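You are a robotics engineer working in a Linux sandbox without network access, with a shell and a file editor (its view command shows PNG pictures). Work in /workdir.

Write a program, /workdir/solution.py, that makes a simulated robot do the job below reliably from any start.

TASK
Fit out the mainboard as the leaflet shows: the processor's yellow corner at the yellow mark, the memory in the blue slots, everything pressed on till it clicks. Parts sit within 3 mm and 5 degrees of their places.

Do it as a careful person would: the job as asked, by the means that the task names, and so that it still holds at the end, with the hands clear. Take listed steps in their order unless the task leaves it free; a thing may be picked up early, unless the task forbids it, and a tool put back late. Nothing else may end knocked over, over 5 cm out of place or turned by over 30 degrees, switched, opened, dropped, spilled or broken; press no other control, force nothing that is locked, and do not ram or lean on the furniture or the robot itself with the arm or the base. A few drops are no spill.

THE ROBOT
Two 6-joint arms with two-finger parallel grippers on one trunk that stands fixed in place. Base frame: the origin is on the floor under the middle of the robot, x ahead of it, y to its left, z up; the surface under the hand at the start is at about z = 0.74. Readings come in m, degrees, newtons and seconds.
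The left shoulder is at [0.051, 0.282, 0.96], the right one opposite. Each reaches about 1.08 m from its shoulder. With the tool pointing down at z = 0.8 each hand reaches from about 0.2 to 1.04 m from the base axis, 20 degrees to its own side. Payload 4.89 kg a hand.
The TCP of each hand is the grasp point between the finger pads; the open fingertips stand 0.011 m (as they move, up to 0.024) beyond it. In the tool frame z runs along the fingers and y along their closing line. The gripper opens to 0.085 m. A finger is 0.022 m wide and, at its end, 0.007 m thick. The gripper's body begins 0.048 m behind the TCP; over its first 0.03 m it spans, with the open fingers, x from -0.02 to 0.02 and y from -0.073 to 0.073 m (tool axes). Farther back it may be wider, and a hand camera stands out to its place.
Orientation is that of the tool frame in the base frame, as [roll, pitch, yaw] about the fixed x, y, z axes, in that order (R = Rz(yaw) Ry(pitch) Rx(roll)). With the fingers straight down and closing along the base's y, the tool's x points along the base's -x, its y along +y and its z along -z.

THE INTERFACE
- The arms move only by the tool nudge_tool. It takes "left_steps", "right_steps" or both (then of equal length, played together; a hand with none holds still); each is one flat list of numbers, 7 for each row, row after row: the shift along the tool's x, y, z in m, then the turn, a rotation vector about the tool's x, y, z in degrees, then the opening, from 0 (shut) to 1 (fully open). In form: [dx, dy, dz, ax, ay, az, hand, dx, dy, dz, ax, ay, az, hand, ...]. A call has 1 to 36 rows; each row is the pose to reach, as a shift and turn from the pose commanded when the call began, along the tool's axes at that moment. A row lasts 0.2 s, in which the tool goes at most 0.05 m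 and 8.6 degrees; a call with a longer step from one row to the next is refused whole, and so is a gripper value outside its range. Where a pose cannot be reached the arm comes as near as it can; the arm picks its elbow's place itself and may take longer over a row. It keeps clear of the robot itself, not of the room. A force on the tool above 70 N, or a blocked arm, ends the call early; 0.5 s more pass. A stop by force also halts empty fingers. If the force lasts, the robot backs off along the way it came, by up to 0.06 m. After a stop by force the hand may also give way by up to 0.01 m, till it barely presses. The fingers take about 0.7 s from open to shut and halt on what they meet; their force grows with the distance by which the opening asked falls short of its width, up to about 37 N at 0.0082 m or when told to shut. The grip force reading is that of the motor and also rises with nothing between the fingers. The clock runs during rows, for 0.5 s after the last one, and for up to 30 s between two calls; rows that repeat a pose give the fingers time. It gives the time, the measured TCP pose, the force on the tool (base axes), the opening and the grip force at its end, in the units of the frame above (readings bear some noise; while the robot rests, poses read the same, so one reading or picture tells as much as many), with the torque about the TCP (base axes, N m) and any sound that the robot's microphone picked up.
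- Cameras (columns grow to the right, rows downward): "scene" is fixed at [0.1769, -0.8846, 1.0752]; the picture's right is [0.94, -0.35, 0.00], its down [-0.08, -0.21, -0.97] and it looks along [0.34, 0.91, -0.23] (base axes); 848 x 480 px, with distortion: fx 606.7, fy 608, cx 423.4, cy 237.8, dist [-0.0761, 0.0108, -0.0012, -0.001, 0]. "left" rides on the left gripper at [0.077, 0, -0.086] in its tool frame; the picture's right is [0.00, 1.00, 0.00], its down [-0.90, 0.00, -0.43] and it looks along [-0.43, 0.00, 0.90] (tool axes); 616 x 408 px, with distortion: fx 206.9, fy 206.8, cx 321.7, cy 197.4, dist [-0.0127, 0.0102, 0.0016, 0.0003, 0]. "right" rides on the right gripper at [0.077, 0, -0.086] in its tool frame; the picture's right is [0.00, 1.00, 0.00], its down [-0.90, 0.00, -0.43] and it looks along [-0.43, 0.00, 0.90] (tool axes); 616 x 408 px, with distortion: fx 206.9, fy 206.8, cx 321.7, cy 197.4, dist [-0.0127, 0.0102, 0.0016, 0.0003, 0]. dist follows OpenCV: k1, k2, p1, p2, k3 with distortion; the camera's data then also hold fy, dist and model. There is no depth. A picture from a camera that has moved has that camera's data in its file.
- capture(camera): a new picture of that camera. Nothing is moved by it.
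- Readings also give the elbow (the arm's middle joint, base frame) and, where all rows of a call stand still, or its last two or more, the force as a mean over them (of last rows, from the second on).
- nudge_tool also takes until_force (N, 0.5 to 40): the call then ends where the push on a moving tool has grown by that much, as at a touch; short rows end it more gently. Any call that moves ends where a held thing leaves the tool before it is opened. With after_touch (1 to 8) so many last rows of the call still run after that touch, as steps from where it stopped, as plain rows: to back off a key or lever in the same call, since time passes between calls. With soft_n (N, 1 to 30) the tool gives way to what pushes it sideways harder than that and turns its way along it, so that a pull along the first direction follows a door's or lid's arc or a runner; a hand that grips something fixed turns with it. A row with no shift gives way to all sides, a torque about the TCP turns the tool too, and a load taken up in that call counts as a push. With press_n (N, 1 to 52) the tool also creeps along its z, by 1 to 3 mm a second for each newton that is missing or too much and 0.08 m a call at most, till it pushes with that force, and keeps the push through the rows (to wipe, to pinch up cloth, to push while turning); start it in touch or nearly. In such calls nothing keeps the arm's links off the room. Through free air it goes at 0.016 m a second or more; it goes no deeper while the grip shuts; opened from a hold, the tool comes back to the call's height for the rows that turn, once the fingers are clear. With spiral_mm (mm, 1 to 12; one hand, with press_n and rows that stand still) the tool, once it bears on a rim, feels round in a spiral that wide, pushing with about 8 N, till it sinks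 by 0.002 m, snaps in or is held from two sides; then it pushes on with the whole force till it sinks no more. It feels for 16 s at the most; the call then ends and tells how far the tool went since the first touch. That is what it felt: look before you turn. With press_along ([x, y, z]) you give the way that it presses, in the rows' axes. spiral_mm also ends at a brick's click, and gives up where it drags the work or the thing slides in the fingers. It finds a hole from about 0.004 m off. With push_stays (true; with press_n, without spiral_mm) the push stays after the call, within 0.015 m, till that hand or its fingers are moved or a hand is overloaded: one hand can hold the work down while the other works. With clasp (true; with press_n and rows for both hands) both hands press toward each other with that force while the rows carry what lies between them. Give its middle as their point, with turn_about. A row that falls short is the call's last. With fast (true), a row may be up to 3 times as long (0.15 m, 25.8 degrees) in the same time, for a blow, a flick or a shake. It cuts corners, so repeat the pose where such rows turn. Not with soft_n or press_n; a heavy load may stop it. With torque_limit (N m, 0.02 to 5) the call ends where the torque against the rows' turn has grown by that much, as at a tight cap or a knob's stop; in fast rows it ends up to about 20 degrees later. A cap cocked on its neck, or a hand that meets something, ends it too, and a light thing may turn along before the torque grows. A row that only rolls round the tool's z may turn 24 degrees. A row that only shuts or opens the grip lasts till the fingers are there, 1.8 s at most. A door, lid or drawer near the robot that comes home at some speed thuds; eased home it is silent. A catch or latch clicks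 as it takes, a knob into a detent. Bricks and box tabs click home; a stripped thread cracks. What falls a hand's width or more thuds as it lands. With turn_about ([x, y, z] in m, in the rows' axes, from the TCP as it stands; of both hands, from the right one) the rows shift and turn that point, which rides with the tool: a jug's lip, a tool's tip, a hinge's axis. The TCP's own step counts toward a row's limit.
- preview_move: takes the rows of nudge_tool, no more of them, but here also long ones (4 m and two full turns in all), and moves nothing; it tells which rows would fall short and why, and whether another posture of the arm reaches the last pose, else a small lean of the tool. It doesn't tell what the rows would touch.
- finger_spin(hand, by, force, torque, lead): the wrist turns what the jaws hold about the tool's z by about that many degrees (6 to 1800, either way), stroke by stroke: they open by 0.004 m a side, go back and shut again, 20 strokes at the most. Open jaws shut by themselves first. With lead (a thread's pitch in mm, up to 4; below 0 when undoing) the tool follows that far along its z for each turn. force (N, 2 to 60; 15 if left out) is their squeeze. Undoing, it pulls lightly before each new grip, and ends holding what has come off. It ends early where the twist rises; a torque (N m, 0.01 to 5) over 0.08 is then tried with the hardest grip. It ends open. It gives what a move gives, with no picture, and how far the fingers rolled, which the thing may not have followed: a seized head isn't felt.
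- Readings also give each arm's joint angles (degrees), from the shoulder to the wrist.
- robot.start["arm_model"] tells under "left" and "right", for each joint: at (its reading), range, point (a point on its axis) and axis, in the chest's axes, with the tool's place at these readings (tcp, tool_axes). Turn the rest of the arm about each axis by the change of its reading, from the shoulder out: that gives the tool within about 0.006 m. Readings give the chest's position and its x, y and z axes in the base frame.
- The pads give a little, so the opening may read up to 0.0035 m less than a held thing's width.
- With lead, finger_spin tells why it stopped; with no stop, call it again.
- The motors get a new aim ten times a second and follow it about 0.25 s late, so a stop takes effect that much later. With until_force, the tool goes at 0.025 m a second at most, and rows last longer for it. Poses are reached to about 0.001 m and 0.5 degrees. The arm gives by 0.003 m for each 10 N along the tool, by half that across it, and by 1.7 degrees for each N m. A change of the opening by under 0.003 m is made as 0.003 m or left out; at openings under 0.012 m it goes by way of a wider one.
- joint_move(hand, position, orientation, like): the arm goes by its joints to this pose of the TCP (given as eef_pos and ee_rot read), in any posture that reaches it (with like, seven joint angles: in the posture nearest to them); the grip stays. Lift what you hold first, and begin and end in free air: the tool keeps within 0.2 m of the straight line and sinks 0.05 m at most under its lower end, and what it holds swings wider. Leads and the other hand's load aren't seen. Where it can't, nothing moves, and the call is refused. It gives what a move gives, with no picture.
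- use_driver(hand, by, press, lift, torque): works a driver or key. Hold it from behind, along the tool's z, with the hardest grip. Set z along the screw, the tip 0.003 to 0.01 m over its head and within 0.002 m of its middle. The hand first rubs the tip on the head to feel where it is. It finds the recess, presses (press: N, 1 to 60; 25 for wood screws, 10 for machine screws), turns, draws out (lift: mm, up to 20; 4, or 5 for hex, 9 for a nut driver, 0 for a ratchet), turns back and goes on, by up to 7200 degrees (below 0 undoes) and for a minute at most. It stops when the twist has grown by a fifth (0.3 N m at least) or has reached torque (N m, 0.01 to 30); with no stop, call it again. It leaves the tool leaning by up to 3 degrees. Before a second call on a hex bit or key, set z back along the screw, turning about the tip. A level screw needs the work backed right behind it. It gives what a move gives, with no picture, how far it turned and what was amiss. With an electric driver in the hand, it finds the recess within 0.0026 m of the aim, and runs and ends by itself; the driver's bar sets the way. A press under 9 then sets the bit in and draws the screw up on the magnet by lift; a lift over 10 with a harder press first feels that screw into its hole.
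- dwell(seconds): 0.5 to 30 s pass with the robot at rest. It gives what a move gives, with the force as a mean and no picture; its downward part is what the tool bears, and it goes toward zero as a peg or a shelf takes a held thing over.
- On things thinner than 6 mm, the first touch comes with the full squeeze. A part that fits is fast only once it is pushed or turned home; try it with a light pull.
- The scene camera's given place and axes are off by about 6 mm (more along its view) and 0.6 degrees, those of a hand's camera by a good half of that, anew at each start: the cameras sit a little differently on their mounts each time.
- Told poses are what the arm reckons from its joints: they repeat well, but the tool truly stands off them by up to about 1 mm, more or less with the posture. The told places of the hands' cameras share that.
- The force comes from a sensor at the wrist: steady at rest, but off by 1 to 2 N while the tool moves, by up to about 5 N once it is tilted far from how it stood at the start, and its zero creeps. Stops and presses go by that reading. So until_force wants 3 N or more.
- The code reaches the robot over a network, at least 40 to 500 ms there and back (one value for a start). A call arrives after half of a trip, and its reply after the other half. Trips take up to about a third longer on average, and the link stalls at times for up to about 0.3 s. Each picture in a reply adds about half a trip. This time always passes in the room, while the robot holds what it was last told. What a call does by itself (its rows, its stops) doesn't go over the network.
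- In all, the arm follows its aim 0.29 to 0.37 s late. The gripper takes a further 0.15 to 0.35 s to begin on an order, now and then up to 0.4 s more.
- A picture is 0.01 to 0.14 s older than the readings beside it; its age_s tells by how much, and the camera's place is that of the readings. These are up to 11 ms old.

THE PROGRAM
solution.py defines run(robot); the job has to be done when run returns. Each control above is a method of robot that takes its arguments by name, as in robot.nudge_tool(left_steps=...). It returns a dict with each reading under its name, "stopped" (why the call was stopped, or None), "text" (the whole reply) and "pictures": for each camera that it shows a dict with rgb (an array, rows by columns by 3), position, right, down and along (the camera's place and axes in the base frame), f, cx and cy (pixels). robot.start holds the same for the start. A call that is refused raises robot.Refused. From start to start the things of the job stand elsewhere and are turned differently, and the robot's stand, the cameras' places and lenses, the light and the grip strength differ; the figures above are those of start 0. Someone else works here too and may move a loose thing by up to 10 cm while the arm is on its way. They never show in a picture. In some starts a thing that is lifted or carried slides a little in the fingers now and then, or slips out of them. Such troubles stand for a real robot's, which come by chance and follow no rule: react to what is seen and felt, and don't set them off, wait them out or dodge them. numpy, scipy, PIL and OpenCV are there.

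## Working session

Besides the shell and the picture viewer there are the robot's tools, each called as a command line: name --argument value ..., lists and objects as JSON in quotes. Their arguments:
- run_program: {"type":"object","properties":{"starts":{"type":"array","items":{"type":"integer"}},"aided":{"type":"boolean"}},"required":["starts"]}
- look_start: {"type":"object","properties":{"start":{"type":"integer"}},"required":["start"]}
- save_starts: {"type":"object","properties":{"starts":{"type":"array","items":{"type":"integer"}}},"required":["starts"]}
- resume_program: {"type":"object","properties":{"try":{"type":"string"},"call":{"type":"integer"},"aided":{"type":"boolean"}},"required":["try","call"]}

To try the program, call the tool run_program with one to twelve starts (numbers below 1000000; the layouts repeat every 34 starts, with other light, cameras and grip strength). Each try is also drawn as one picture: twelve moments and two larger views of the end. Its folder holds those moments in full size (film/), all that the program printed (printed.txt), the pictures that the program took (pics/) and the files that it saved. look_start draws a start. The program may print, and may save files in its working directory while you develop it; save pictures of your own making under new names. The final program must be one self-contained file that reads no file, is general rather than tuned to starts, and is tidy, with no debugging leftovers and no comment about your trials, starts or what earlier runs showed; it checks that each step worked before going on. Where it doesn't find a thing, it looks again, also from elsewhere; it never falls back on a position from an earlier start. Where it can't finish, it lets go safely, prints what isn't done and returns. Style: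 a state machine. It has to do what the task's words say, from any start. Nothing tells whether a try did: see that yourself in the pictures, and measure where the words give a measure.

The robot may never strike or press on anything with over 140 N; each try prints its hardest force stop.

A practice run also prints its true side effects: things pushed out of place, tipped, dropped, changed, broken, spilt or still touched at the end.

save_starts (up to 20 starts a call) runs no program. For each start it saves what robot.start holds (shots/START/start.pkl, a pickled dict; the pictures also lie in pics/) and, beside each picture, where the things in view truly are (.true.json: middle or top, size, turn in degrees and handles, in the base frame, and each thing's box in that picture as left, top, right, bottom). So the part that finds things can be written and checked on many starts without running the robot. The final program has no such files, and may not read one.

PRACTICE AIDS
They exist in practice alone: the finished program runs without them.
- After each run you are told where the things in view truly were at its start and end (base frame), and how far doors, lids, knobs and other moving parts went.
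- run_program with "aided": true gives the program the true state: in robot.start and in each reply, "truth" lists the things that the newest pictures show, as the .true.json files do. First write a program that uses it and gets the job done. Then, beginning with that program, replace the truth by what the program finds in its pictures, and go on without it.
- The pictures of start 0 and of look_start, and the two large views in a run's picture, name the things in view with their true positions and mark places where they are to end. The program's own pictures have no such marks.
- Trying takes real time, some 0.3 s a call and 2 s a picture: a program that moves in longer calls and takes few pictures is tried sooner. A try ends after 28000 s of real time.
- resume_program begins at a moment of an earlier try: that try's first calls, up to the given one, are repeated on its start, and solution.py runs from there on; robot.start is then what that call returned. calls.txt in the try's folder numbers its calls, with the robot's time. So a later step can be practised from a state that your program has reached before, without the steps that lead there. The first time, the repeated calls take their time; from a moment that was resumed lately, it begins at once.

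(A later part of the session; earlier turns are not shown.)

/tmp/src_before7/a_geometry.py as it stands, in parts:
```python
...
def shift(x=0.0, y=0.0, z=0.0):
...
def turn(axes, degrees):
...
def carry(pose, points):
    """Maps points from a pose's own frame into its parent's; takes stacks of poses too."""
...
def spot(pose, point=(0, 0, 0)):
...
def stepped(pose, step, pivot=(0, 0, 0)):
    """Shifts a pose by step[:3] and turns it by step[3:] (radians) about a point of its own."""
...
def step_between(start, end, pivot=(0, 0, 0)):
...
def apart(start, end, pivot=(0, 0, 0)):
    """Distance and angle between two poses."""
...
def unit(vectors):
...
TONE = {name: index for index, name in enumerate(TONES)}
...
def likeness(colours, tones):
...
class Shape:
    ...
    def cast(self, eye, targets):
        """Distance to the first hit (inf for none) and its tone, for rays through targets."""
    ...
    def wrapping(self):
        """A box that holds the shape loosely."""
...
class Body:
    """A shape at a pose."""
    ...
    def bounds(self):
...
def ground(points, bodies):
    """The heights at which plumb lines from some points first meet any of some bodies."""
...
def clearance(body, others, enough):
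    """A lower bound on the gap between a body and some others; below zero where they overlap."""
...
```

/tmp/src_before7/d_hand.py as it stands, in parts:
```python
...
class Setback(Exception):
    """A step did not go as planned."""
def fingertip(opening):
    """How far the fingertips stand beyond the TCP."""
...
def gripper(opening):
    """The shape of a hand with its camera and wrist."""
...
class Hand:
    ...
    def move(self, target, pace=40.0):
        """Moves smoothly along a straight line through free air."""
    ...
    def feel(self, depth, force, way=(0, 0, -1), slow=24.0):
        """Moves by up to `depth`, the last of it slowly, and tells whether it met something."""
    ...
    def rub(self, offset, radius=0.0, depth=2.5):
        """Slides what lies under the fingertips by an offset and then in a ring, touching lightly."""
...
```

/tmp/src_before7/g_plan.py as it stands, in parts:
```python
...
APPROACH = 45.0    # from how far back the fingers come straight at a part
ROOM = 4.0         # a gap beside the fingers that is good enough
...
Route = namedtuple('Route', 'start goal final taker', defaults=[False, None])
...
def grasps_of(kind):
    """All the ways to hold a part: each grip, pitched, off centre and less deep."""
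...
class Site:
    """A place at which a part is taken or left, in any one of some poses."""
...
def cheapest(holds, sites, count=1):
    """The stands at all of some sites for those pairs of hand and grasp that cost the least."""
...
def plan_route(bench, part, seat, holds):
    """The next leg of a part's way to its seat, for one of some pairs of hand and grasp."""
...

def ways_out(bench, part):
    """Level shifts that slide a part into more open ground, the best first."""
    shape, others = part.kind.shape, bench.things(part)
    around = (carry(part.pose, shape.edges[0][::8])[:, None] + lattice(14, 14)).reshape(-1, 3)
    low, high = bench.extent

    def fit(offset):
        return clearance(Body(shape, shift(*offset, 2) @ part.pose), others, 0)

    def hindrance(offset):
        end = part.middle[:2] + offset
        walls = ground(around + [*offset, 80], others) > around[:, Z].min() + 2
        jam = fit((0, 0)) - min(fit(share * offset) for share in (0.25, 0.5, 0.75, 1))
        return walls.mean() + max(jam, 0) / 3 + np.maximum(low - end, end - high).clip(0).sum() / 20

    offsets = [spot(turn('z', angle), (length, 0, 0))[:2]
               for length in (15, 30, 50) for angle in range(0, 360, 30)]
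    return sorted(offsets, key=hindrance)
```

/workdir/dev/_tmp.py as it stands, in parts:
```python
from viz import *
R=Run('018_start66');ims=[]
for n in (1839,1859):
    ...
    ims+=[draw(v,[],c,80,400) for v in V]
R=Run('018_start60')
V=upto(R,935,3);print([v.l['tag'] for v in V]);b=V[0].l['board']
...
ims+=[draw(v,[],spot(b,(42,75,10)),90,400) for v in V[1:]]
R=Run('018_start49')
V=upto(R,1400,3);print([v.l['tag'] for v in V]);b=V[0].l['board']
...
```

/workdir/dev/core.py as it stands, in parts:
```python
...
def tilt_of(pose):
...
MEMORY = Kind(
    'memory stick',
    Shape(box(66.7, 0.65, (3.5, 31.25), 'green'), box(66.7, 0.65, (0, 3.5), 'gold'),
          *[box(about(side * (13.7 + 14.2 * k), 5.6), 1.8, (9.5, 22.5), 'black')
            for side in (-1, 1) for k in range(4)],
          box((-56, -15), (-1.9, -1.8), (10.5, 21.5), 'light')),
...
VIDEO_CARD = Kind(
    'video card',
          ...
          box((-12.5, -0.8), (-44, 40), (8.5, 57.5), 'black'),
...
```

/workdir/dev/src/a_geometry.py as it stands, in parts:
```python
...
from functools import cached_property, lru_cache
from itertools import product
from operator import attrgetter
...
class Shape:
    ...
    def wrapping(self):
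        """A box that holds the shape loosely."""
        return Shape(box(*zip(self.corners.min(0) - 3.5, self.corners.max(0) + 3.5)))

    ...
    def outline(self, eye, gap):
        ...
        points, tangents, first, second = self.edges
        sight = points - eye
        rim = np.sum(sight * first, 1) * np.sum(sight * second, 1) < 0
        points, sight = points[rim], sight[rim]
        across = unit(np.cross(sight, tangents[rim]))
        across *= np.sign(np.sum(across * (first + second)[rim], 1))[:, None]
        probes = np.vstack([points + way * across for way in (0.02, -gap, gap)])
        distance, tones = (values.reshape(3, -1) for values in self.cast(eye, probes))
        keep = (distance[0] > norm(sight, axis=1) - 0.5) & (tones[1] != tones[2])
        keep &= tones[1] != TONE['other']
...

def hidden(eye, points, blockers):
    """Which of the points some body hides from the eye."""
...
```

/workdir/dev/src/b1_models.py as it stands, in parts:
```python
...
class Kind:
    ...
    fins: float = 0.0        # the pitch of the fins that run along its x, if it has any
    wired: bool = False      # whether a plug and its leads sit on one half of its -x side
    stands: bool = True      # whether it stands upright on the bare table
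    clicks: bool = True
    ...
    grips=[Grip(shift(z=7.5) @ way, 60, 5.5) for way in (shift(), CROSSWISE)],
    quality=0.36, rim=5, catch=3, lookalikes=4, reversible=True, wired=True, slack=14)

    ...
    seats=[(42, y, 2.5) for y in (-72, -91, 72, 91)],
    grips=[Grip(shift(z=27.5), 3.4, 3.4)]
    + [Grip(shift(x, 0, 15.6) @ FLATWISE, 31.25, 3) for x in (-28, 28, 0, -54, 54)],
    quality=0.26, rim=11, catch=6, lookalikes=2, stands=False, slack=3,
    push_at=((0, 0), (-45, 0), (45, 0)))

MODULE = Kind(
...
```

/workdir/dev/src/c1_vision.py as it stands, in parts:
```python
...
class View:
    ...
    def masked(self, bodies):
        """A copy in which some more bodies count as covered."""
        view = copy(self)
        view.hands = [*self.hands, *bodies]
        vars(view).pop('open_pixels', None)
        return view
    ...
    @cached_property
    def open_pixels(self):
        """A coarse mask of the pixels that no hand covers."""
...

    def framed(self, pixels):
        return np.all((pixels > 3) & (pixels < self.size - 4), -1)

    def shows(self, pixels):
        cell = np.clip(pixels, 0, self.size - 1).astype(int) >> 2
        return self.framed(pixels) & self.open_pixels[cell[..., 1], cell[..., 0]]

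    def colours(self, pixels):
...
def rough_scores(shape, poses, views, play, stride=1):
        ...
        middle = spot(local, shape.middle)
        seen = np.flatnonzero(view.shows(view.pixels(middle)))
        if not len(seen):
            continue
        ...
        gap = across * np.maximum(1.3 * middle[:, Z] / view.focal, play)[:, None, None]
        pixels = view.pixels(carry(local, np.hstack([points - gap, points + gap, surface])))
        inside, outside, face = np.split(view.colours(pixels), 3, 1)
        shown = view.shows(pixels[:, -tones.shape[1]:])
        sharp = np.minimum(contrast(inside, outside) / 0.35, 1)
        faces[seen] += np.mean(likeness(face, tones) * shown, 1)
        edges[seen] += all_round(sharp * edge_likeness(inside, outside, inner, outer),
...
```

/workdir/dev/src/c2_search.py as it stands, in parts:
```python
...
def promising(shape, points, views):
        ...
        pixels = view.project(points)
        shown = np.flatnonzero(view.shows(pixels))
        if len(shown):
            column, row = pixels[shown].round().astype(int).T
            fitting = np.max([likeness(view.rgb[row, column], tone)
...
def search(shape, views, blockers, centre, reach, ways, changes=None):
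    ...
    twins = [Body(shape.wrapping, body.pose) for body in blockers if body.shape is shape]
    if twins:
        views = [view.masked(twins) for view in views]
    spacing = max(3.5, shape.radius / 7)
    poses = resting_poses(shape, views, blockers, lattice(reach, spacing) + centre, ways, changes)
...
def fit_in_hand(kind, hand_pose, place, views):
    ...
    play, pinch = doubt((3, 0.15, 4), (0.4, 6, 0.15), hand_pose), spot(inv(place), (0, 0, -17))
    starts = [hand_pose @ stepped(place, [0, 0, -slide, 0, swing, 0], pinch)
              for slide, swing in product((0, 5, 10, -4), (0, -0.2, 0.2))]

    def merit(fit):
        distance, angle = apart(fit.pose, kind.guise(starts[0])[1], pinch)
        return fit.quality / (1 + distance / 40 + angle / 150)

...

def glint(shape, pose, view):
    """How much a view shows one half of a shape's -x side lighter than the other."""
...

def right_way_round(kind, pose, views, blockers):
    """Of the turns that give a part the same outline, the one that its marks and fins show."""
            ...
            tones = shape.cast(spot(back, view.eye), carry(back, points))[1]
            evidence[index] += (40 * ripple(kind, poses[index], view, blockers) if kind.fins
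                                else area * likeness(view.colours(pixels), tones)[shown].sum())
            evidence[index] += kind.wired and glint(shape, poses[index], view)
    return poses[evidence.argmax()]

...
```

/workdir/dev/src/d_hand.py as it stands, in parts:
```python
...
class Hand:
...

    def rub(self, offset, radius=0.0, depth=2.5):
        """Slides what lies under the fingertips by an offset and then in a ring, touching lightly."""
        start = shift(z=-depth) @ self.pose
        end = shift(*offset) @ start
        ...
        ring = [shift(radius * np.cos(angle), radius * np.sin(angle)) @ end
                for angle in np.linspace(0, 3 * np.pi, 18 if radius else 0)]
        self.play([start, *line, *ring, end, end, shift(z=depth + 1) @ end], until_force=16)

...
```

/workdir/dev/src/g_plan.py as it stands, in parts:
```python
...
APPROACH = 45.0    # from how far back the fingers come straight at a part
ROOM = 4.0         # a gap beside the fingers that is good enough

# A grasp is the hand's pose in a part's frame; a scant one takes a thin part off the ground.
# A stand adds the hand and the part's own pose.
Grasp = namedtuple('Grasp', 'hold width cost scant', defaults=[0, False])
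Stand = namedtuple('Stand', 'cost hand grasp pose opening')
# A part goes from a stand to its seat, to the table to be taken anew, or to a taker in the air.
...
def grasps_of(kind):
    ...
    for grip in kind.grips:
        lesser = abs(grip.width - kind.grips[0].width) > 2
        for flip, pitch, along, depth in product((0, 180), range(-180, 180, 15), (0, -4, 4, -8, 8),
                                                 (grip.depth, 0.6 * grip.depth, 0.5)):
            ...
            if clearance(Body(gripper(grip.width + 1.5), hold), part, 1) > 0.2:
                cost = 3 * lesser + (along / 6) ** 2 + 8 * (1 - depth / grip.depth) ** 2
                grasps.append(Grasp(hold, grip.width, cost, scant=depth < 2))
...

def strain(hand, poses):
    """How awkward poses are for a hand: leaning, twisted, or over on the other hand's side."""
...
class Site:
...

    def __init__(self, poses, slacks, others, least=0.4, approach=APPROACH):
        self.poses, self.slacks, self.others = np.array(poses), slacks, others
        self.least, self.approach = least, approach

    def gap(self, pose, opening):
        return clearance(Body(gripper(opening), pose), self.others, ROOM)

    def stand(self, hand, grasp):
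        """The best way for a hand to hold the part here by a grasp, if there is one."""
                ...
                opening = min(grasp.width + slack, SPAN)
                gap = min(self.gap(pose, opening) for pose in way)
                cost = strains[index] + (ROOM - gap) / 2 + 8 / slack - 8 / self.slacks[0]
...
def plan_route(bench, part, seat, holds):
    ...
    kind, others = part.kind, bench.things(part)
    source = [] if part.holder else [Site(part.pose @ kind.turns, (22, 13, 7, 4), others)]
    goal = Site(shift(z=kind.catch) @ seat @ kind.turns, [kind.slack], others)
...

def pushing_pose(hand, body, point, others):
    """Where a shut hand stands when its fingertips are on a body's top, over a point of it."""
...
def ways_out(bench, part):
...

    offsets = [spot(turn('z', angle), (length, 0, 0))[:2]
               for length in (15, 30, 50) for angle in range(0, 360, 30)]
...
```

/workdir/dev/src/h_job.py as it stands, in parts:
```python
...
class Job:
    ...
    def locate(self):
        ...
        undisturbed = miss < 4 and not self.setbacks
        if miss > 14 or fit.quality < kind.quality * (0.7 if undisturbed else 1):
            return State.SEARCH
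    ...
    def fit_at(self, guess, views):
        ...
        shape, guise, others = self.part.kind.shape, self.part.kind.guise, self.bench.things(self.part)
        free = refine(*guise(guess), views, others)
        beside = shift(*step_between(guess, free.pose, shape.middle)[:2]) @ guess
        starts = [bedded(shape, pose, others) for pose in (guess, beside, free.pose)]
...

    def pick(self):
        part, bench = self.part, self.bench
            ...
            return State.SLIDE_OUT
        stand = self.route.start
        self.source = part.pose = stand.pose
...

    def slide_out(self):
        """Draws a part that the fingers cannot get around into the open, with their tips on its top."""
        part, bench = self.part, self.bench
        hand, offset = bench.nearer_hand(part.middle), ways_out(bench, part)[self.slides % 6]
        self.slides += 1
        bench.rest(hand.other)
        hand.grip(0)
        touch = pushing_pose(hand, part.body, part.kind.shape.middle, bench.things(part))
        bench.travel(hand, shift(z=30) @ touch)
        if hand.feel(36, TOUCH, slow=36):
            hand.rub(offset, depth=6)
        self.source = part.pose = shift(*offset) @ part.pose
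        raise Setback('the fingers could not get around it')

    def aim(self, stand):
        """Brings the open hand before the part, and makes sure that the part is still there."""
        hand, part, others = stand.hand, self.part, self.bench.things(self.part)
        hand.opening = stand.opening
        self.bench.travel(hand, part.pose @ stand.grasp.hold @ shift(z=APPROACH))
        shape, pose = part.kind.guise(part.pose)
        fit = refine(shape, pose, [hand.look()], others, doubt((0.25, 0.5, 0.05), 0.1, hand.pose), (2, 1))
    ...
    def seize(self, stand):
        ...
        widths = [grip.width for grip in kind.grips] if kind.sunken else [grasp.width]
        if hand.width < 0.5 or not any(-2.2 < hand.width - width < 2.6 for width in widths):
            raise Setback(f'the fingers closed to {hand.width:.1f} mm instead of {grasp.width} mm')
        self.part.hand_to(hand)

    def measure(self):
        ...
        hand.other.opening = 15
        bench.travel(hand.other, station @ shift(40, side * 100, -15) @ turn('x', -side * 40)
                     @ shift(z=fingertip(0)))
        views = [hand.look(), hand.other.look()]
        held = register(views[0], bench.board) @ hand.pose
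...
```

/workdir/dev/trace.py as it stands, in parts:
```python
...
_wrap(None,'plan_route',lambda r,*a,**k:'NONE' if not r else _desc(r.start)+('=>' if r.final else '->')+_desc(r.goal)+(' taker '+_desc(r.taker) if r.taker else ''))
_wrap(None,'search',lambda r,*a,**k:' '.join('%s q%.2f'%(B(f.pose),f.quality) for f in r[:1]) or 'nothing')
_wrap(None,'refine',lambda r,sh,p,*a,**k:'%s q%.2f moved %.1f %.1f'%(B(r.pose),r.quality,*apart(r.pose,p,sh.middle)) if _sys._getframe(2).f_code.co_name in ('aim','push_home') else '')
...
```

View /tmp/m.png

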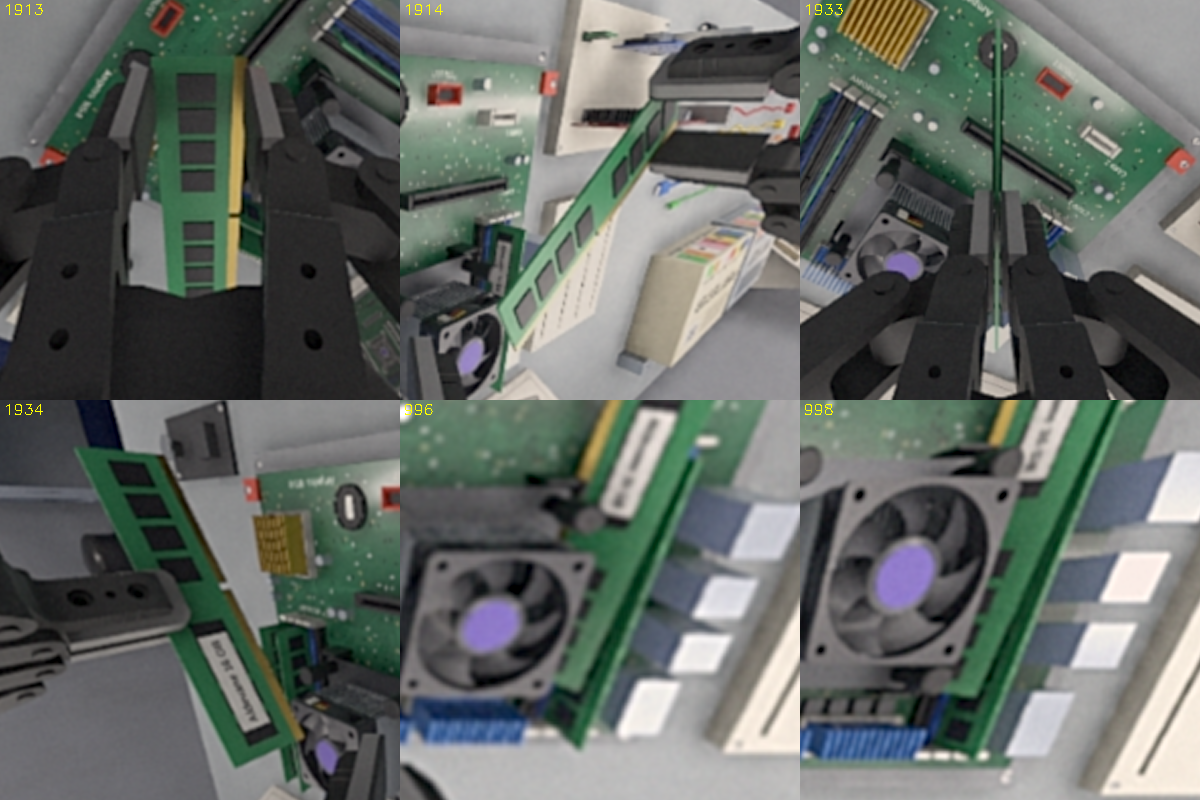

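```bash
cd /workdir/dev; python3 - <<'EOF'
from edit import *
sub('src/a_geometry.py',('self.corners.min(0) - 3.5, self.corners.max(0) + 3.5','self.corners.min(0) - 4.5, self.corners.max(0) + 4.5'))
sub('src/c1_vision.py',
("vars(view).pop('open_pixels', None)","vars(view).pop('open_depths', None)"),
('"""A copy in which some more bodies count as covered."""','"""A copy in which some more bodies than the hands are known to cover things."""'),
('''        pixels = view.pixels(carry(local, np.hstack([points - gap, points + gap, surface])))
        inside, outside, face = np.split(view.colours(pixels), 3, 1)
        shown = view.shows(pixels[:, -tones.shape[1]:])
        sharp = np.minimum(contrast(inside, outside) / 0.35, 1)
''','''        probes = carry(local, np.hstack([points + gap, points - gap, surface]))
        pixels, own = view.pixels(probes), slice(inner.shape[1], None)
        outside, inside, face = np.split(view.colours(pixels), 3, 1)
        outlined, shown = np.split(view.shows(pixels[:, own], probes[:, own, Z]), 2, 1)
        sharp = np.minimum(contrast(inside, outside) / 0.35, 1) * outlined
'''),
('''        seen = np.flatnonzero(view.shows(view.pixels(middle)))
''','''        seen = np.flatnonzero(view.shows(view.pixels(middle), middle[:, Z] - shape.radius))
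'''),
('''    def shows(self, pixels):
        cell = np.clip(pixels, 0, self.size - 1).astype(int) >> 2
        return self.framed(pixels) & self.open_pixels[cell[..., 1], cell[..., 0]]
''','''    def shows(self, pixels, depths=600):
        cell = np.clip(pixels, 0, self.size - 1).astype(int) >> 2
        return self.framed(pixels) & (depths < self.open_depths[cell[..., 1], cell[..., 0]] + 3)
'''))
between('src/c1_vision.py','    def open_pixels(self):','    def framed','''    def open_depths(self):
        """A coarse map of how deep the view reaches before something covers it."""
        columns, rows = np.meshgrid(*(np.arange(2, n + 2, 4) for n in self.size))
        rays = self.rays(np.c_[columns.ravel(), rows.ravel()])
        reach = sight(self.eye, self.eye + 600 * rays, self.hands)
        return (reach / norm(rays, axis=1)).reshape(rows.shape)

''')
between('src/a_geometry.py','def hidden(','','''def sight(eye, points, blockers):
    """How far an eye sees toward each of some points, if a body is in the way."""
    reach = np.full(len(points), np.inf)
    if len(points):
        low, high = np.minimum(points.min(0), eye), np.maximum(points.max(0), eye)
        for body in blockers:
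            if np.maximum(body.bounds[0] - high, low - body.bounds[1]).max() < 0:
                reach = np.minimum(reach, body.shape.cast(spot(body.back, eye), carry(body.back, points))[0])
    return reach


def hidden(eye, points, blockers):
    return sight(eye, points, blockers) < norm(points - eye, axis=1) - 3


''')
sub('src/a_geometry.py',('''        sight = points - eye
        rim = np.sum(sight * first, 1) * np.sum(sight * second, 1) < 0
        points, sight = points[rim], sight[rim]
        across = unit(np.cross(sight, tangents[rim]))
''','''        rays = points - eye
        rim = np.sum(rays * first, 1) * np.sum(rays * second, 1) < 0
        points, rays = points[rim], rays[rim]
        across = unit(np.cross(rays, tangents[rim]))
'''),('norm(sight, axis=1) - 0.5','norm(rays, axis=1) - 0.5'))
sub('src/c2_search.py',
('''    if twins:
        views = [view.masked(twins) for view in views]
''','''    if twins or changes:
        views = [view.masked(twins + blockers[1:] * bool(changes)) for view in views]
'''),
('''        shown = np.flatnonzero(view.shows(pixels))
        if len(shown):
''','''        shown = np.flatnonzero(view.shows(pixels, view.grain(points) * view.focal))
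        if len(shown):
'''),
('''            evidence[index] += (40 * ripple(kind, poses[index], view, blockers) if kind.fins
                                else area * likeness(view.colours(pixels), tones)[shown].sum())
            evidence[index] += kind.wired and glint(shape, poses[index], view)
''','''            coloured = shown & (tones < TONE['black'])
            evidence[index] += area * (likeness(view.colours(pixels), tones) - 0.5)[coloured].sum()
            if kind.fins:
                evidence[index] += 40 * ripple(kind, poses[index], view, blockers)
            if kind.badge:
                evidence[index] += glint(kind.badge, poses[index], view)
'''),
('''    starts = [hand_pose @ stepped(place, [0, 0, -slide, 0, swing, 0], pinch)
              for slide, swing in product((0, 5, 10, -4), (0, -0.2, 0.2))]
''','''    starts = [hand_pose @ stepped(place, [0, 0, -slide, 0, swing, 0], pinch) @ alias
              for slide, swing, alias in product((0, 5, 10, -4), (0, -0.2, 0.2), kind.aliases)]
'''),
('fit.quality / (1 + distance / 40 + angle / 150)','fit.quality / (1 + min(distance, 8) / 40 + angle / 150)'))
between('src/c2_search.py','def glint(','def right_way_round','''def glint(line, pose, view):
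    """How clearly a view shows the first half of a line on a part's side lighter than the second."""
    points = carry(pose, np.linspace(*line, 40))
    pixels, normal = view.project(points), pose[:3, :2] @ unit(np.add(*line)[:2])
    first, second = view.colours(pixels)[:, 0].reshape(2, -1).mean(1)
    facing = max(normal @ unit(view.eye - points.mean(0)) - 0.2, 0)
    return facing * (first - 1.3 * second) * (view.shows(pixels).mean() > 0.7)


''')
sub('src/b1_models.py',
('''    wired: bool = False      # whether a plug and its leads sit on one half of its -x side
''','''    badge: tuple = None      # a line along one of its sides, the first half of which is light
    aliases: tuple = (shift(),)    # shifts under which it looks much the same
'''),
('reversible=True, wired=True, slack=14)','reversible=True, slack=14,\n    badge=((-30, -21, 7.5), (-30, 21, 7.5)))'),
('''    push_at=((0, 0), (-45, 0), (45, 0)))
''','''    push_at=((0, 0), (-45, 0), (45, 0)), badge=((-54, -1.9, 16), (54, -1.9, 16)),
    aliases=(shift(), shift(-14.2), shift(14.2)))
'''),
('grips=[Grip(shift(z=27.5), 3.4, 3.4)]','grips=[Grip(shift(x, 0, 27.5), 3.4, 3.4) for x in (0, -54, 54)]'))
sub('src/g_plan.py',
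('''# A grasp is the hand's pose in a part's frame; a scant one takes a thin part off the ground.
# A stand adds the hand and the part's own pose.
Grasp = namedtuple('Grasp', 'hold width cost scant', defaults=[0, False])
''','''# A grasp is the hand's pose in a part's frame; a scant one takes a thin part off the ground,
# and one that is askew meets its faces obliquely.  A stand adds the hand and the part's own pose.
Grasp = namedtuple('Grasp', 'hold width cost scant askew', defaults=[0, False, False])
'''),
('''        lesser = abs(grip.width - kind.grips[0].width) > 2
''','''        best = kind.grips[0]
        lesser = 3 if abs(grip.width - best.width) > 2 else apart(grip.frame, best.frame)[0] / 6
'''),
('cost = 3 * lesser +','cost = lesser +'),
('''def strain(''','''def askew_grasps(part):
    """Ways to get hold of a part that lies awkwardly, with the fingers closing along a level line."""
    for grip in part.kind.grips:
        pinch = part.pose @ grip.frame
        slope, heading = abs(pinch[Z, Y]), np.degrees(np.arctan2(-pinch[X, Y], pinch[Y, Y]))
        low = shift(*spot(pinch)) @ shift(z=-slope * grip.width / 2)
        for flip, skew, pitch, along, depth in product((0, 180), (0, -20, 20), range(-45, 50, 15),
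                                                       (0, -8, 8), (grip.depth, 0.5, -1.5)):
            if slope < 0.77:
                width = grip.width * np.sqrt(1 - slope ** 2)
                pose = (low @ turn('ZY', (heading + flip + skew, pitch))
                        @ shift(along, 0, fingertip(width) - depth))
                cost = abs(skew) / 7 + (along / 6) ** 2 + (grip.depth - depth) / 2 + slope * width / 5
                yield Grasp(inv(part.pose) @ pose, width, cost, scant=depth < 2, askew=True)


def strain('''),
('''    def __init__(self, poses, slacks, others, least=0.4, approach=APPROACH):
        self.poses, self.slacks, self.others = np.array(poses), slacks, others
        self.least, self.approach = least, approach

    def gap(self, pose, opening):
        return clearance(Body(gripper(opening), pose), self.others, ROOM)
''','''    def __init__(self, poses, slacks, others, least=0.4, approach=APPROACH):
        self.poses, self.slacks, self.others = np.array(poses), slacks, others
        self.least, self.approach = least, approach
        self.spared = []    # what only the open fingers have to keep off

    def gap(self, pose, opening, spared=()):
        return clearance(Body(gripper(opening), pose), [*self.others, *spared], ROOM)
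'''),
('min(self.gap(pose, opening) for pose in way)','min(self.gap(pose, opening, self.spared) for pose in way)'),
("ROOM = 4.0         # a gap beside the fingers that is good enough\n","ROOM = 4.0         # a gap beside the fingers that is good enough\nSLACKS = (22, 13, 7, 4)    # how much wider than a part the fingers may open to take it\n"),
('kind.turns, (22, 13, 7, 4), others)','kind.turns, SLACKS, others)'),
('''def pushing_pose(''','''def plan_fetch(bench, part, holds):
    """A way to fetch a part into the open by a grasp that is askew."""
    site = Site([part.pose], SLACKS, bench.things(part))
    site.spared = [part.body]
    return next((Route(stand, None) for stand, in cheapest(holds, [site])), None)


def pushing_pose('''))
between('src/g_plan.py','''    offsets = [spot(turn('z', angle), (length''','','''    ways = [spot(turn('z', yaw_along(part.body) + angle), (1, 0, 0))[:2] for angle in range(0, 360, 30)]
    return sorted((min(np.outer((20, 40, 65), way), key=hindrance) for way in ways), key=hindrance)


def yaw_along(body):
    """The level direction in which a body is longest."""
    corners = carry(body.pose, body.shape.wrapping.corners)[:, :2]
    x, y = np.linalg.svd(corners - corners.mean(0))[2][0]
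    return np.degrees(np.arctan2(y, x))


def shoves(bench, part):
    """Stands of a shut hand beside a part, each with a shift that pushes it into more open ground."""
    others, (low, high) = bench.things(part), part.body.bounds
    for offset in ways_out(bench, part):
        heading, holds = np.degrees(np.arctan2(offset[Y], offset[X])), []
        for share, yaw, pitch in product((0, 0.4, 0.7), range(0, 360, 90), (0, -20, 20)):
            level = low[Z] + 1.2 + share * max(high[Z] - low[Z] - 4, 0)
            pose = (shift(*part.middle[:2], level) @ turn('ZY', (heading + yaw, pitch))
                    @ shift(-11 * np.sign(pitch), 0, fingertip(0)))
            while clearance(Body(gripper(0), pose), [part.body], 3) < 3:
                pose = shift(*-2 * unit(offset)) @ pose
            holds += [(hand, Grasp(pose, 0, cost=4 * share)) for hand in bench.hands]
        stroke = offset + 4 * unit(offset)
        sites = [Site([shift(*share * stroke)], [1], others) for share in np.linspace(0, 1, 4)]
        for stands in cheapest(holds, sites):
            yield stands[0], stroke


''')
sub('src/a_geometry.py',('from itertools import product','from itertools import islice, product'))
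between('src/h_job.py','    def slide_out(self):','    def aim(','''    def slide_out(self):
        """Pushes a part that the fingers cannot get around into the open, with their tips."""
        part, bench = self.part, self.bench
        choices = list(islice(shoves(bench, part), 1 + self.slides % 4))
        self.slides += 1
        if choices:
            stand, stroke = choices[-1]
            hand = stand.hand
            bench.rest(hand.other)
            hand.grip(0)
            bench.travel(hand, shift(z=30) @ stand.grasp.hold)
            hand.feel(32.5, TOUCH, slow=33)
            hand.move(shift(z=0.5) @ hand.pose)
            start = hand.pose
            hand.feel(norm(stroke), NUDGE, (*unit(stroke), 0), slow=0)
            self.source = part.pose = shift(*step_between(start, hand.pose)[:2]) @ part.pose
            hand.move(shift(*-3 * unit(stroke), 1) @ hand.pose)
        raise Setback('the fingers could not get around it')

''')
between('src/h_job.py','''    def pick(self):''','''        stand = self.route.start''','''    def holds(self, grasps):
        """Pairs of hand and grasp; the farther hand and grasps that have failed cost more."""
        holds, nearer = [], self.bench.nearer_hand(self.part.middle)
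        for grasp in grasps:
            cost = grasp.cost + sum(1.0 + 0.7 * np.allclose(grasp.hold[:3, :3], old.hold[:3, :3], atol=0.1)
                                    for old in self.tried[1:] if abs(old.width - grasp.width) < 1)
            holds += [(hand, grasp._replace(cost=cost + (hand is not nearer))) for hand in self.bench.hands]
        return holds

    def pick(self):
        part, bench, at_seat = self.part, self.bench, self.at_seat()
        self.route = plan_route(bench, part, self.seat, self.holds(grasps_of(part.kind)))
        if not self.route and sum(old.askew for old in self.tried) < 2 + 2 * self.slides:
            self.route = plan_fetch(bench, part, self.holds(askew_grasps(part)))
        if not self.route:
            return State.SLIDE_OUT
''')
sub('src/h_job.py',
('''        if hand.width < 0.5 or not any(-2.2 < hand.width - width < 2.6 for width in widths):
            raise Setback(f'the fingers closed to {hand.width:.1f} mm instead of {grasp.width} mm')
''','''        fitting = grasp.askew or any(-2.2 < hand.width - width < 2.6 for width in widths)
        if hand.width < 0.5 or not fitting:
            raise Setback(f'the fingers closed to {hand.width:.1f} mm instead of {grasp.width:.1f} mm')
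'''),
('''        free = refine(*guise(guess), views, others)
''','''        free = max((refine(*guise(guess @ alias), views, others) for alias in self.part.kind.aliases),
                   key=quality)
'''),
('''        bench.travel(hand.other, station @ shift(40, side * 100, -15) @ turn('x', -side * 40)
                     @ shift(z=fingertip(0)))
''','''        beside = station @ shift(40, side * 100, -15) @ turn('x', -side * 40) @ shift(z=fingertip(0))
        while not bench.is_free(hand.other, shift(z=60) @ beside, beside, 5) and apart(beside, station)[0] < 220:
            beside = shift(y=side * 15, z=4) @ beside
        bench.travel(hand.other, beside)
'''),
('if miss > 14 or','if miss > 17 or'))
sub('src/d_hand.py',('''    def rub(self, offset, radius=0.0, depth=2.5):
''','''    def rub(self, offset, radius):
'''),('shift(z=-depth) @ self.pose','shift(z=-2.5) @ self.pose'),('18 if radius else 0','18'),('shift(z=depth + 1) @ end','shift(z=3.5) @ end'))
sub('trace.py',("_wrap(None,'search',","_wrap(None,'plan_fetch',lambda r,*a,**k:'NONE' if not r else _desc(r.start))\n_wrap(None,'search',"))
EOF
cat >> viz.py <<'EOF'
def changes_at(R,n,j):
    """Changes from the last overview up to call n"""
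    ids=[i for i in R.ids if R.e[i][1]['n']<=n];tags=[R.e[i][1]['tag'] for i in ids]
    s=max(a for a in range(1,len(ids)) if tags[a]=='search' and tags[a-1]!='search')
    L=[R[i] for i in R.ids[s:s+12]];l=L[-1].l;first=[R.e[i][1] for i in R.ids if R.e[i][1]['tag']=='locate'][0]
    gone=[Body(KINDS[kk].shape,p0) for m,((kk,p,h,st),(_,p0,_,_)) in enumerate(zip(l['parts'],first['parts'])) if st or m==j]
    come=[b for b in gone if b.pose[2,3]>750]+[Body(KINDS[kk].shape,p) for kk,p,h,st in l['parts'] if st]
    k=KINDS[l['parts'][j][0]]
    return Changes(R.tag('survey')[:12],L,752,others_of(l,j),gone,come,Body(k.shape,first['parts'][j][1])),s+12
def inwork(R,l,k):
    first=[R.e[i][1] for i in R.ids if R.e[i][1]['tag']=='locate'][0];seat=l['board']@shift(*k.seats[sum(s for kk,p,h,s in l['parts'] if KINDS[kk] is k)])
    return min([j for j,(kk,p,h,s) in enumerate(l['parts']) if KINDS[kk] is k and not s],key=lambda j:norm(spot(first['parts'][j][1],k.shape.middle)-spot(seat)))
EOF
./py <<'EOF'
for d,n in (('018_start35',496),('018_start35',656),('018_start49',667),('018_start49',907),('018_start55',848),('018_start66',1908),('018_start66',292),('018_start66',618)):
    R,S=slides(d);k=NAMES[dict(S)[n]]
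    V=upto(R,n,6);l=V[-1].l;j=inwork(R,l,k);J=job_at(l,j);ch,_=changes_at(R,n,j)
    at=spot(l['hands'][0][0],(5,0,-85));c,t=tr_of(V,k,at);print(d,n,spot(inv(l['board']),c),t['tilt'])
    t0=time.time();f=search_part(k,V[:3],J.bench.things(J.part),(*c[:2]+12,J.bench.table),30+k.shape.radius,ch);t1=time.time()
    if f.pose is None: print('  not found');continue
    g=J.fit_at(f.pose,V[3:]);J.part.pose=right_way_round(k,g.pose,V[3:],J.bench.things(J.part))
    print('  ',Bd(J,f.pose),'%.2f'%f.quality,Bd(J,J.part.pose),'%.2f  %.0fs'%(g.quality,t1-t0))
    t0=time.time();r=plan_route(J.bench,J.part,J.seat,J.holds(grasps_of(k)));print('   route',rdesc(r),'%.0fs'%(time.time()-t0))
    t0=time.time();r=plan_fetch(J.bench,J.part,J.holds(askew_grasps(J.part)));print('   fetch',rdesc(r),r and spot(r.start.grasp.hold),'%.0fs'%(time.time()-t0))
    t0=time.time();print('   shove',[(desc(s),o.round()) for s,o in islice(shoves(J.bench,J.part),3)],'%.0fs'%(time.time()-t0))
EOF
```

```text
018_start35 496 [ 59.74 200.79  -0.29] 0
   [59.9 201.2 2.2 y-0.1 t5.1] 0.39 [59.5 196.7 -12.7 y1.6 t7.3] 0.18  3s
   route l(w3 o25 y2 t7 c1.6+0.0)=>l(w3 o6 y-0 t0 c0.4+0.0) 1s
   fetch l(w3 o25 y2 t0 c0.3+0.1)->- [-54.02  -2.56  47.39] 0s
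   shove [] 1s
018_start35 656 [49.87 54.78 21.71] 37
   [50.5 54.5 21.2 y2.0 t36.4] 0.29 [50.2 54.5 21.2 y2.2 t35.3] 0.34  3s
   route r(w3 o7 y2 t35 c6.1+15.8)=>r(w3 o6 y-0 t0 c0.0+15.8) 1s
   fetch l(w3 o25 y4 t0 c0.0+0.3)->- [55.33 11.05 43.24] 0s
   shove [('l(w0 o1 y-89 t20 c1.5+2.8)', array([24.,  0.])), ('r(w0 o1 y-89 t20 c1.9+1.6)', array([-69.,  -1.])), ('l(w0 o1 y-29 t0 c0.1+2.8)', array([ 21., -12.]))] 1s
018_start49 667 [ 57.72 161.45 -18.79] 90
   [57.2 162.2 -18.9 y-175.9 t92.4] 0.37 [57.1 162.1 -18.1 y3.9 t90.1] 0.40  4s
   route NONE 1s
   fetch NONE None 1s
   shove [('l(w0 o1 y3 t0 c1.7+0.0)', array([24.,  1.])), ('l(w0 o1 y3 t0 c1.6+0.0)', array([-24.,  -1.]))] 2s
018_start49 907 [ 58.94 283.46  -4.79] 90
   [58.6 284.2 -4.8 y-179.4 t94.4] 0.47 [58.6 283.9 -5.2 y0.6 t90.0] 0.43  3s
   route NONE 1s
   fetch NONE None 0s
   shove [('l(w0 o1 y0 t0 c1.3+0.0)', array([-24.,  -0.])), ('l(w0 o1 y0 t0 c1.1+0.0)', array([24.,  0.])), ('l(w0 o1 y-30 t0 c1.2+0.0)', array([-21.,  12.]))] 1s
018_start55 848 [ 61.03 150.83 -14.21] 109
   [60.7 151.9 -13.9 y179.9 t111.7] 0.49 [60.6 152.2 -13.6 y-0.2 t111.7] 0.49  4s
   route NONE 1s
   fetch NONE None 1s
   shove [('l(w0 o1 y-90 t0 c0.7+1.6)', array([69.,  0.])), ('l(w0 o1 y0 t0 c0.0+1.6)', array([-24.,  -0.])), ('l(w0 o1 y0 t0 c0.0+2.8)', array([  0., -24.]))] 2s
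018_start66 1908 [ -17.02 -249.55  -13.8 ] 112
   [-15.1 -251.0 -13.2 y4.6 t113.3] 0.55 [-15.2 -251.1 -13.2 y-175.4 t113.5] 0.56  3s
   route NONE 1s
   fetch r(w29 o51 y5 t0 c0.0+4.5)->- [ 27.96 -16.87   8.27] 0s
   shove [('r(w0 o1 y5 t0 c0.0+1.6)', array([-24.,  -2.])), ('r(w0 o1 y35 t0 c0.1+1.6)', array([-20., -14.])), ('r(w0 o1 y-25 t0 c0.1+1.6)', array([-10., -22.]))] 0s
018_start66 292 [149.51  -8.92 -14.8 ] 90
   [149.9 -8.9 -13.0 y-127.2 t89.5] 0.69 [149.7 -8.5 -13.0 y-123.0 t81.8] 0.67  3s
   route NONE 7s
   fetch r(w35 o57 y11 t0 c0.5+5.6)->- [ 0.68 18.75 17.73] 0s
   shove [('r(w0 o1 y1 t20 c0.8+1.6)', array([  1., -24.])), ('r(w0 o1 y1 t0 c0.9+0.0)', array([-1., 24.])), ('r(w0 o1 y31 t0 c0.4+1.6)', array([-12.,  20.]))] 1s
018_start66 618 [145.57  19.09 -14.8 ] 90
   [145.9 18.9 -13.7 y-165.1 t86.6] 0.68 [145.9 19.1 -13.8 y-160.0 t81.5] 0.64  3s
   route NONE 7s
   fetch r(w35 o42 y0 t0 c1.6+6.9)->- [-7.52 19.59 18.16] 0s
   shove [('r(w0 o1 y80 t0 c1.2+2.8)', array([ -4., -24.]))] 1s
```

```bash
cd /workdir/dev; python3 - <<'EOF'
from edit import *
between('src/g_plan.py','def plan_fetch(','def pushing_pose(','''def plan_fetch(body, others, holds):
    """A way to fetch a body into the open by a grasp that is askew."""
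    site = Site([body.pose], SLACKS, others)
    site.spared = [body]
    return next((Route(stand, None) for stand, in cheapest(holds, [site])), None)


''')
between('src/g_plan.py','def ways_out(','def shoves(','''def ways_out(bench, part):
    """Level shifts that take a part to where the fingers get around it, the best first."""
    shape, others, (low, high) = part.kind.shape, bench.things(part), bench.extent
    holds = [(bench.nearer_hand(part.middle), grasp) for grasp in askew_grasps(part)
             if tilt_of(part.pose @ grasp.hold) < 1]

    def overlap(offset):
        return -clearance(Body(shape, shift(*offset, 2) @ part.pose), others, 0)

    def hindrance(offset):
        route, end = plan_fetch(Body(shape, shift(*offset) @ part.pose), others, holds), part.middle[:2] + offset
        jam = max(overlap(share * offset) for share in (0.25, 0.5, 0.75, 1)) - overlap((0, 0))
        astray = np.maximum(low - end, end - high).clip(0).sum()
        cost = route.start.cost + route.start.grasp.cost if route else 20 - norm(offset) / 30
        return cost + 1.5 * max(jam, 0) + astray / 3

    corners = carry(part.pose, shape.wrapping.corners)[:, :2]
    lengthwise = np.linalg.svd(corners - corners.mean(0))[2][0]
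    ranked = []
    for angle in range(0, 360, 30):
        offsets = np.outer((20, 40, 55, 70), turn('z', angle)[:2, :2] @ lengthwise)
        ranked.append(min((hindrance(offset), *offset) for offset in offsets))
    return np.array(sorted(ranked))[:, 1:]


''')
sub('src/h_job.py',('plan_fetch(bench, part, self','plan_fetch(part.body, bench.things(part), self'))
sub('trace.py',("lambda r,*a,**k:'NONE' if not r else _desc(r.start))","lambda r,*a,**k:'' if _sys._getframe(2).f_code.co_name!='pick' else 'NONE' if not r else _desc(r.start))"))
EOF
./py <<'EOF'
for d,n in (('018_start35',656),('018_start49',667),('018_start49',907),('018_start55',848),('018_start66',292),('018_start66',618)):
    R,S=slides(d);k=NAMES[dict(S)[n]]
    V=upto(R,n,6);l=V[-1].l;j=inwork(R,l,k);J=job_at(l,j);ch,_=changes_at(R,n,j)
    at=spot(l['hands'][0][0],(5,0,-85));c,t=tr_of(V,k,at);print(d,n,spot(inv(l['board']),c),t['tilt'])
    t0=time.time();f=search_part(k,V[:3],J.bench.things(J.part),(*c[:2]+12,J.bench.table),30+k.shape.radius,ch);t1=time.time()
    g=J.fit_at(f.pose,V[3:]);J.part.pose=right_way_round(k,g.pose,V[3:],J.bench.things(J.part))
    t0=time.time();print('   shove',[(desc(s),o.round()) for s,o in islice(shoves(J.bench,J.part),3)],'%.0fs'%(time.time()-t0))
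ims=[]
for d,n,k in (('018_start60',940,MEMORY),('018_start49',1400,VIDEO_CARD)):
    R=Run(d);l=upto(R,n,1)[0].l;j=inwork(R,l,k);J=job_at(l,j);ch,s=changes_at(R,n,j)
    hints=list(ch.places(lattice(BENCH_REACH,4)+spot(l['board'],(0,0,-19.6)),4));print(d,[spot(inv(l['board']),h) for h in hints])
    V=[R[i] for i in R.ids[s:s+3]]
    t0=time.time();f=search_part(k,V,J.bench.things(J.part),(*hints[0][:2],J.bench.table),30+k.shape.radius,ch)
    print(f.pose is not None and Bd(J,f.pose),f.quality,time.time()-t0)
    ims+=[draw(v,[Body(k.shape,f.pose)] if f.pose is not None else [],hints[0],110,400) for v in V]
sheet(ims,3)
EOF
```

```text
018_start35 656 [49.87 54.78 21.71] 37
   shove [('l(w0 o1 y-89 t20 c1.5+2.8)', array([24.,  0.])), ('r(w0 o1 y-89 t20 c1.9+1.6)', array([-59.,  -1.])), ('l(w0 o1 y-29 t0 c0.1+2.8)', array([ 21., -12.]))] 1s
018_start49 667 [ 57.72 161.45 -18.79] 90
   shove [('l(w0 o1 y3 t0 c1.7+0.0)', array([44.,  3.])), ('l(w0 o1 y3 t0 c1.6+0.0)', array([-44.,  -3.]))] 4s
018_start49 907 [ 58.94 283.46  -4.79] 90
   shove [('l(w0 o1 y0 t0 c1.3+0.0)', array([-74.,  -0.])), ('l(w0 o1 y0 t0 c1.1+0.0)', array([24.,  0.])), ('l(w0 o1 y-30 t0 c1.2+0.0)', array([-21.,  12.]))] 2s
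018_start55 848 [ 61.03 150.83 -14.21] 109
   shove [('l(w0 o1 y-90 t0 c0.7+1.6)', array([44.,  0.])), ('l(w0 o1 y0 t0 c0.0+1.6)', array([-74.,  -0.])), ('l(w0 o1 y0 t0 c0.0+2.8)', array([  0., -24.]))] 4s
018_start66 292 [149.51  -8.92 -14.8 ] 90
   shove [('r(w0 o1 y1 t20 c0.8+1.6)', array([  1., -44.])), ('r(w0 o1 y1 t0 c0.9+0.0)', array([-1., 24.]))] 2s
018_start66 618 [145.57  19.09 -14.8 ] 90
   shove [] 2s
018_start60 [array([-36.14,  55.91,   3.  ]), array([ 27.22, 308.07,  -4.6 ]), array([ 43.49, 200.11,  -4.6 ]), array([ 99.31, 272.25,  -4.6 ])]
[15.6 76.0 47.2 y179.9 t22.9] 0.06336290704868788 4.75517725944519
018_start49 [array([-29.04, 163.82, -16.6 ]), array([-52.58,  91.67,   3.  ]), array([ 117.49, -235.26,  -16.6 ]), array([31.67, 52.2 ,  3.  ])]
[-63.3 163.2 70.7 y118.2 t87.5] 0.03685114054343844 3.590792179107666
```

View /tmp/m.png

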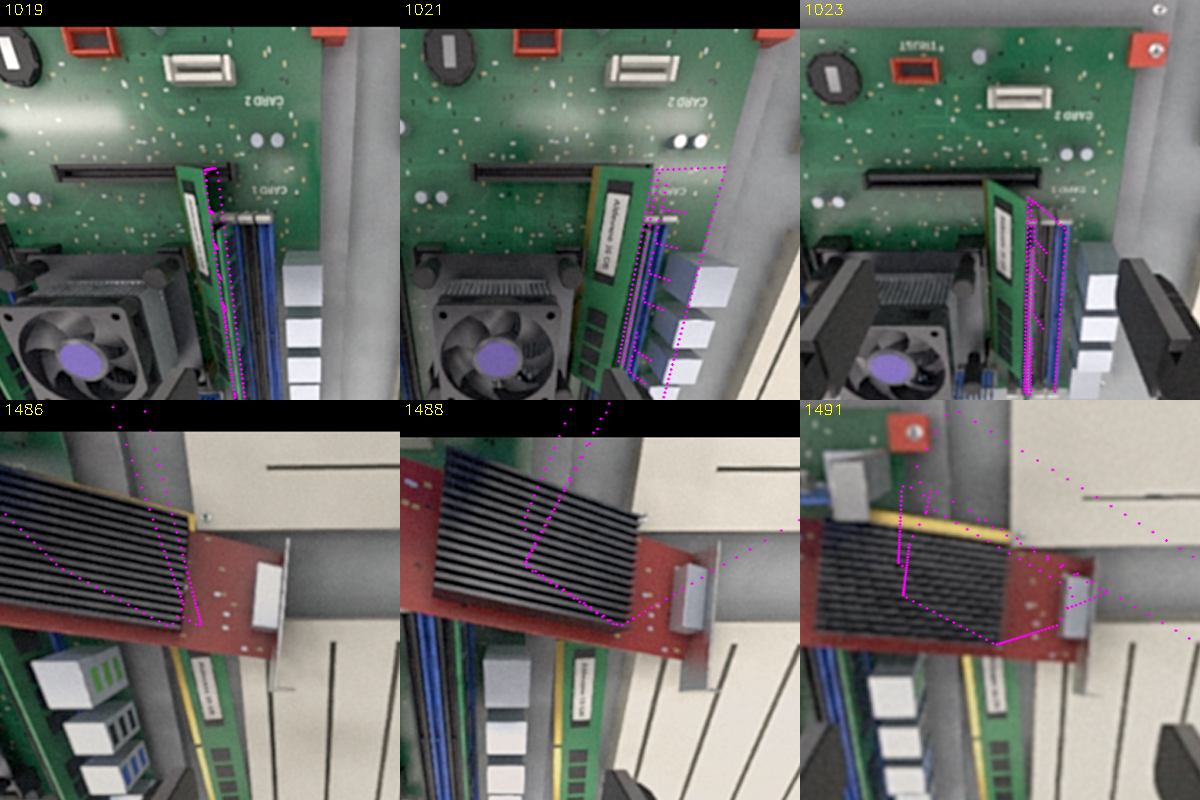

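```bash
cd /workdir/dev; cat > dbg.py <<'EOF'
import core
def stages(k,V,oth,ch,P,centre,reach):
    shape=k.shape
    f=refine(shape,P,V,oth);f=refine(shape,f.pose,V,oth);P=f.pose
    twins=[Body(shape.wrapping,b.pose) for b in oth if b.shape is shape];M=[v.masked(twins+oth[1:]) for v in V]
    b=V[0].l['board'];m=spot(P,shape.middle)
    print('true',spot(inv(b),m),tilt_of(P),'q %.2f masked %.2f weighed %.2f'%(f.quality,refine(shape,P,M,oth).quality,ch.weighed(shape,f).quality),'clear %.1f'%clearance(Body(shape,P),oth,0),'promising',promising(shape,m[None],M),'novel',ch.novelty(m[None]))
    sp=max(3.5,shape.radius/7);Q=resting_poses(shape,M,oth,lattice(reach,sp)+centre,attitudes(max(k.symmetry,k.lookalikes),True),ch)
    def near(Q):
        d=norm(spot(Q,shape.middle)-m,axis=1);a=np.min([np.degrees(np.arccos(np.clip((np.sum(Q[:,:3,:3]*(P@turn('z',360*i/max(k.symmetry,k.lookalikes)))[:3,:3],(1,2))-1)/2,-1,1))) for i in range(max(k.symmetry,k.lookalikes))],0);return d,a
    d,a=near(Q);s=rough_scores(shape,Q,M,sp/2);ok=(d<15)&(a<32)
    print(len(Q),'near',ok.sum(),'rank',ok.any() and (s>s[ok].max()).sum(),'score %.3f best %.3f true %.3f'%(s[ok].max() if ok.any() else 0,s.max(),rough_scores(shape,P[None],M,sp/2)[0]))
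    Q=distinct(shape,Q,s,30);d,a=near(Q);i=np.argmin(d+a/2);print('top30 %.0f %.0f'%(d[i],a[i]))
    Q,s=climb(shape,Q,M,np.array([sp/2,sp/2,3,.2,.2,.12]));d,a=near(Q);i=np.argmin(d+a/2);print('climbed %.0f %.0f rank %d'%(d[i],a[i],(s>s[i]).sum()),s[i],s.max(),rough_scores(shape,P[None],M,sp/2*.15))
    return P
EOF
cat dbg.py >> viz.py; ./py <<'EOF'
ims=[]
for d,n,k,c,rot in (('018_start60',940,MEMORY,(14.5,58,17),turn('z',4)@turn('x',-42)),('018_start49',1400,VIDEO_CARD,(-38,143,17),turn('z',-12)@turn('x',-8)@turn('y',64))):
    R=Run(d);l=upto(R,n,1)[0].l;j=inwork(R,l,k);J=job_at(l,j);ch,s=changes_at(R,n,j)
    hints=list(ch.places(lattice(BENCH_REACH,4)+spot(l['board'],(0,0,-19.6)),4))
    V=[R[i] for i in R.ids[s:s+3]]
    P=l['board']@shift(*c)@rot@shift(*-k.shape.middle)
    P=climb(k.shape,P[None],V,np.array([4,4,4,.1,.1,.1]),20,60)[0][0]
    P=stages(k,V,J.bench.things(J.part),ch,P,(*hints[0][:2],J.bench.table),30+k.shape.radius)
    ims+=[draw(v,[Body(k.shape,P)],spot(P,k.shape.middle),110,400) for v in V]
sheet(ims,3)
EOF
```

```text
true [14.38 58.59 17.28] 41.33231036516609 q 0.36 masked 0.36 weighed 0.34 clear -7.7 promising [ True] novel [0.6]
133080 near 90 rank 93 score 0.236 best 0.307 true 0.327
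top30 7 16
climbed 4 14 rank 19 0.20130152943911855 0.2746210158328941 [0.47]
true [-38.48 143.55  17.58] 64.51721699342487 q 0.36 masked 0.36 weighed 0.36 clear -17.6 promising [ True] novel [0.91]
176424 near 31 rank 0 score 0.538 best 0.538 true 0.697
top30 7 23
climbed 5 11 rank 1 0.4838625992933702 0.5071455947076522 [0.61]
```

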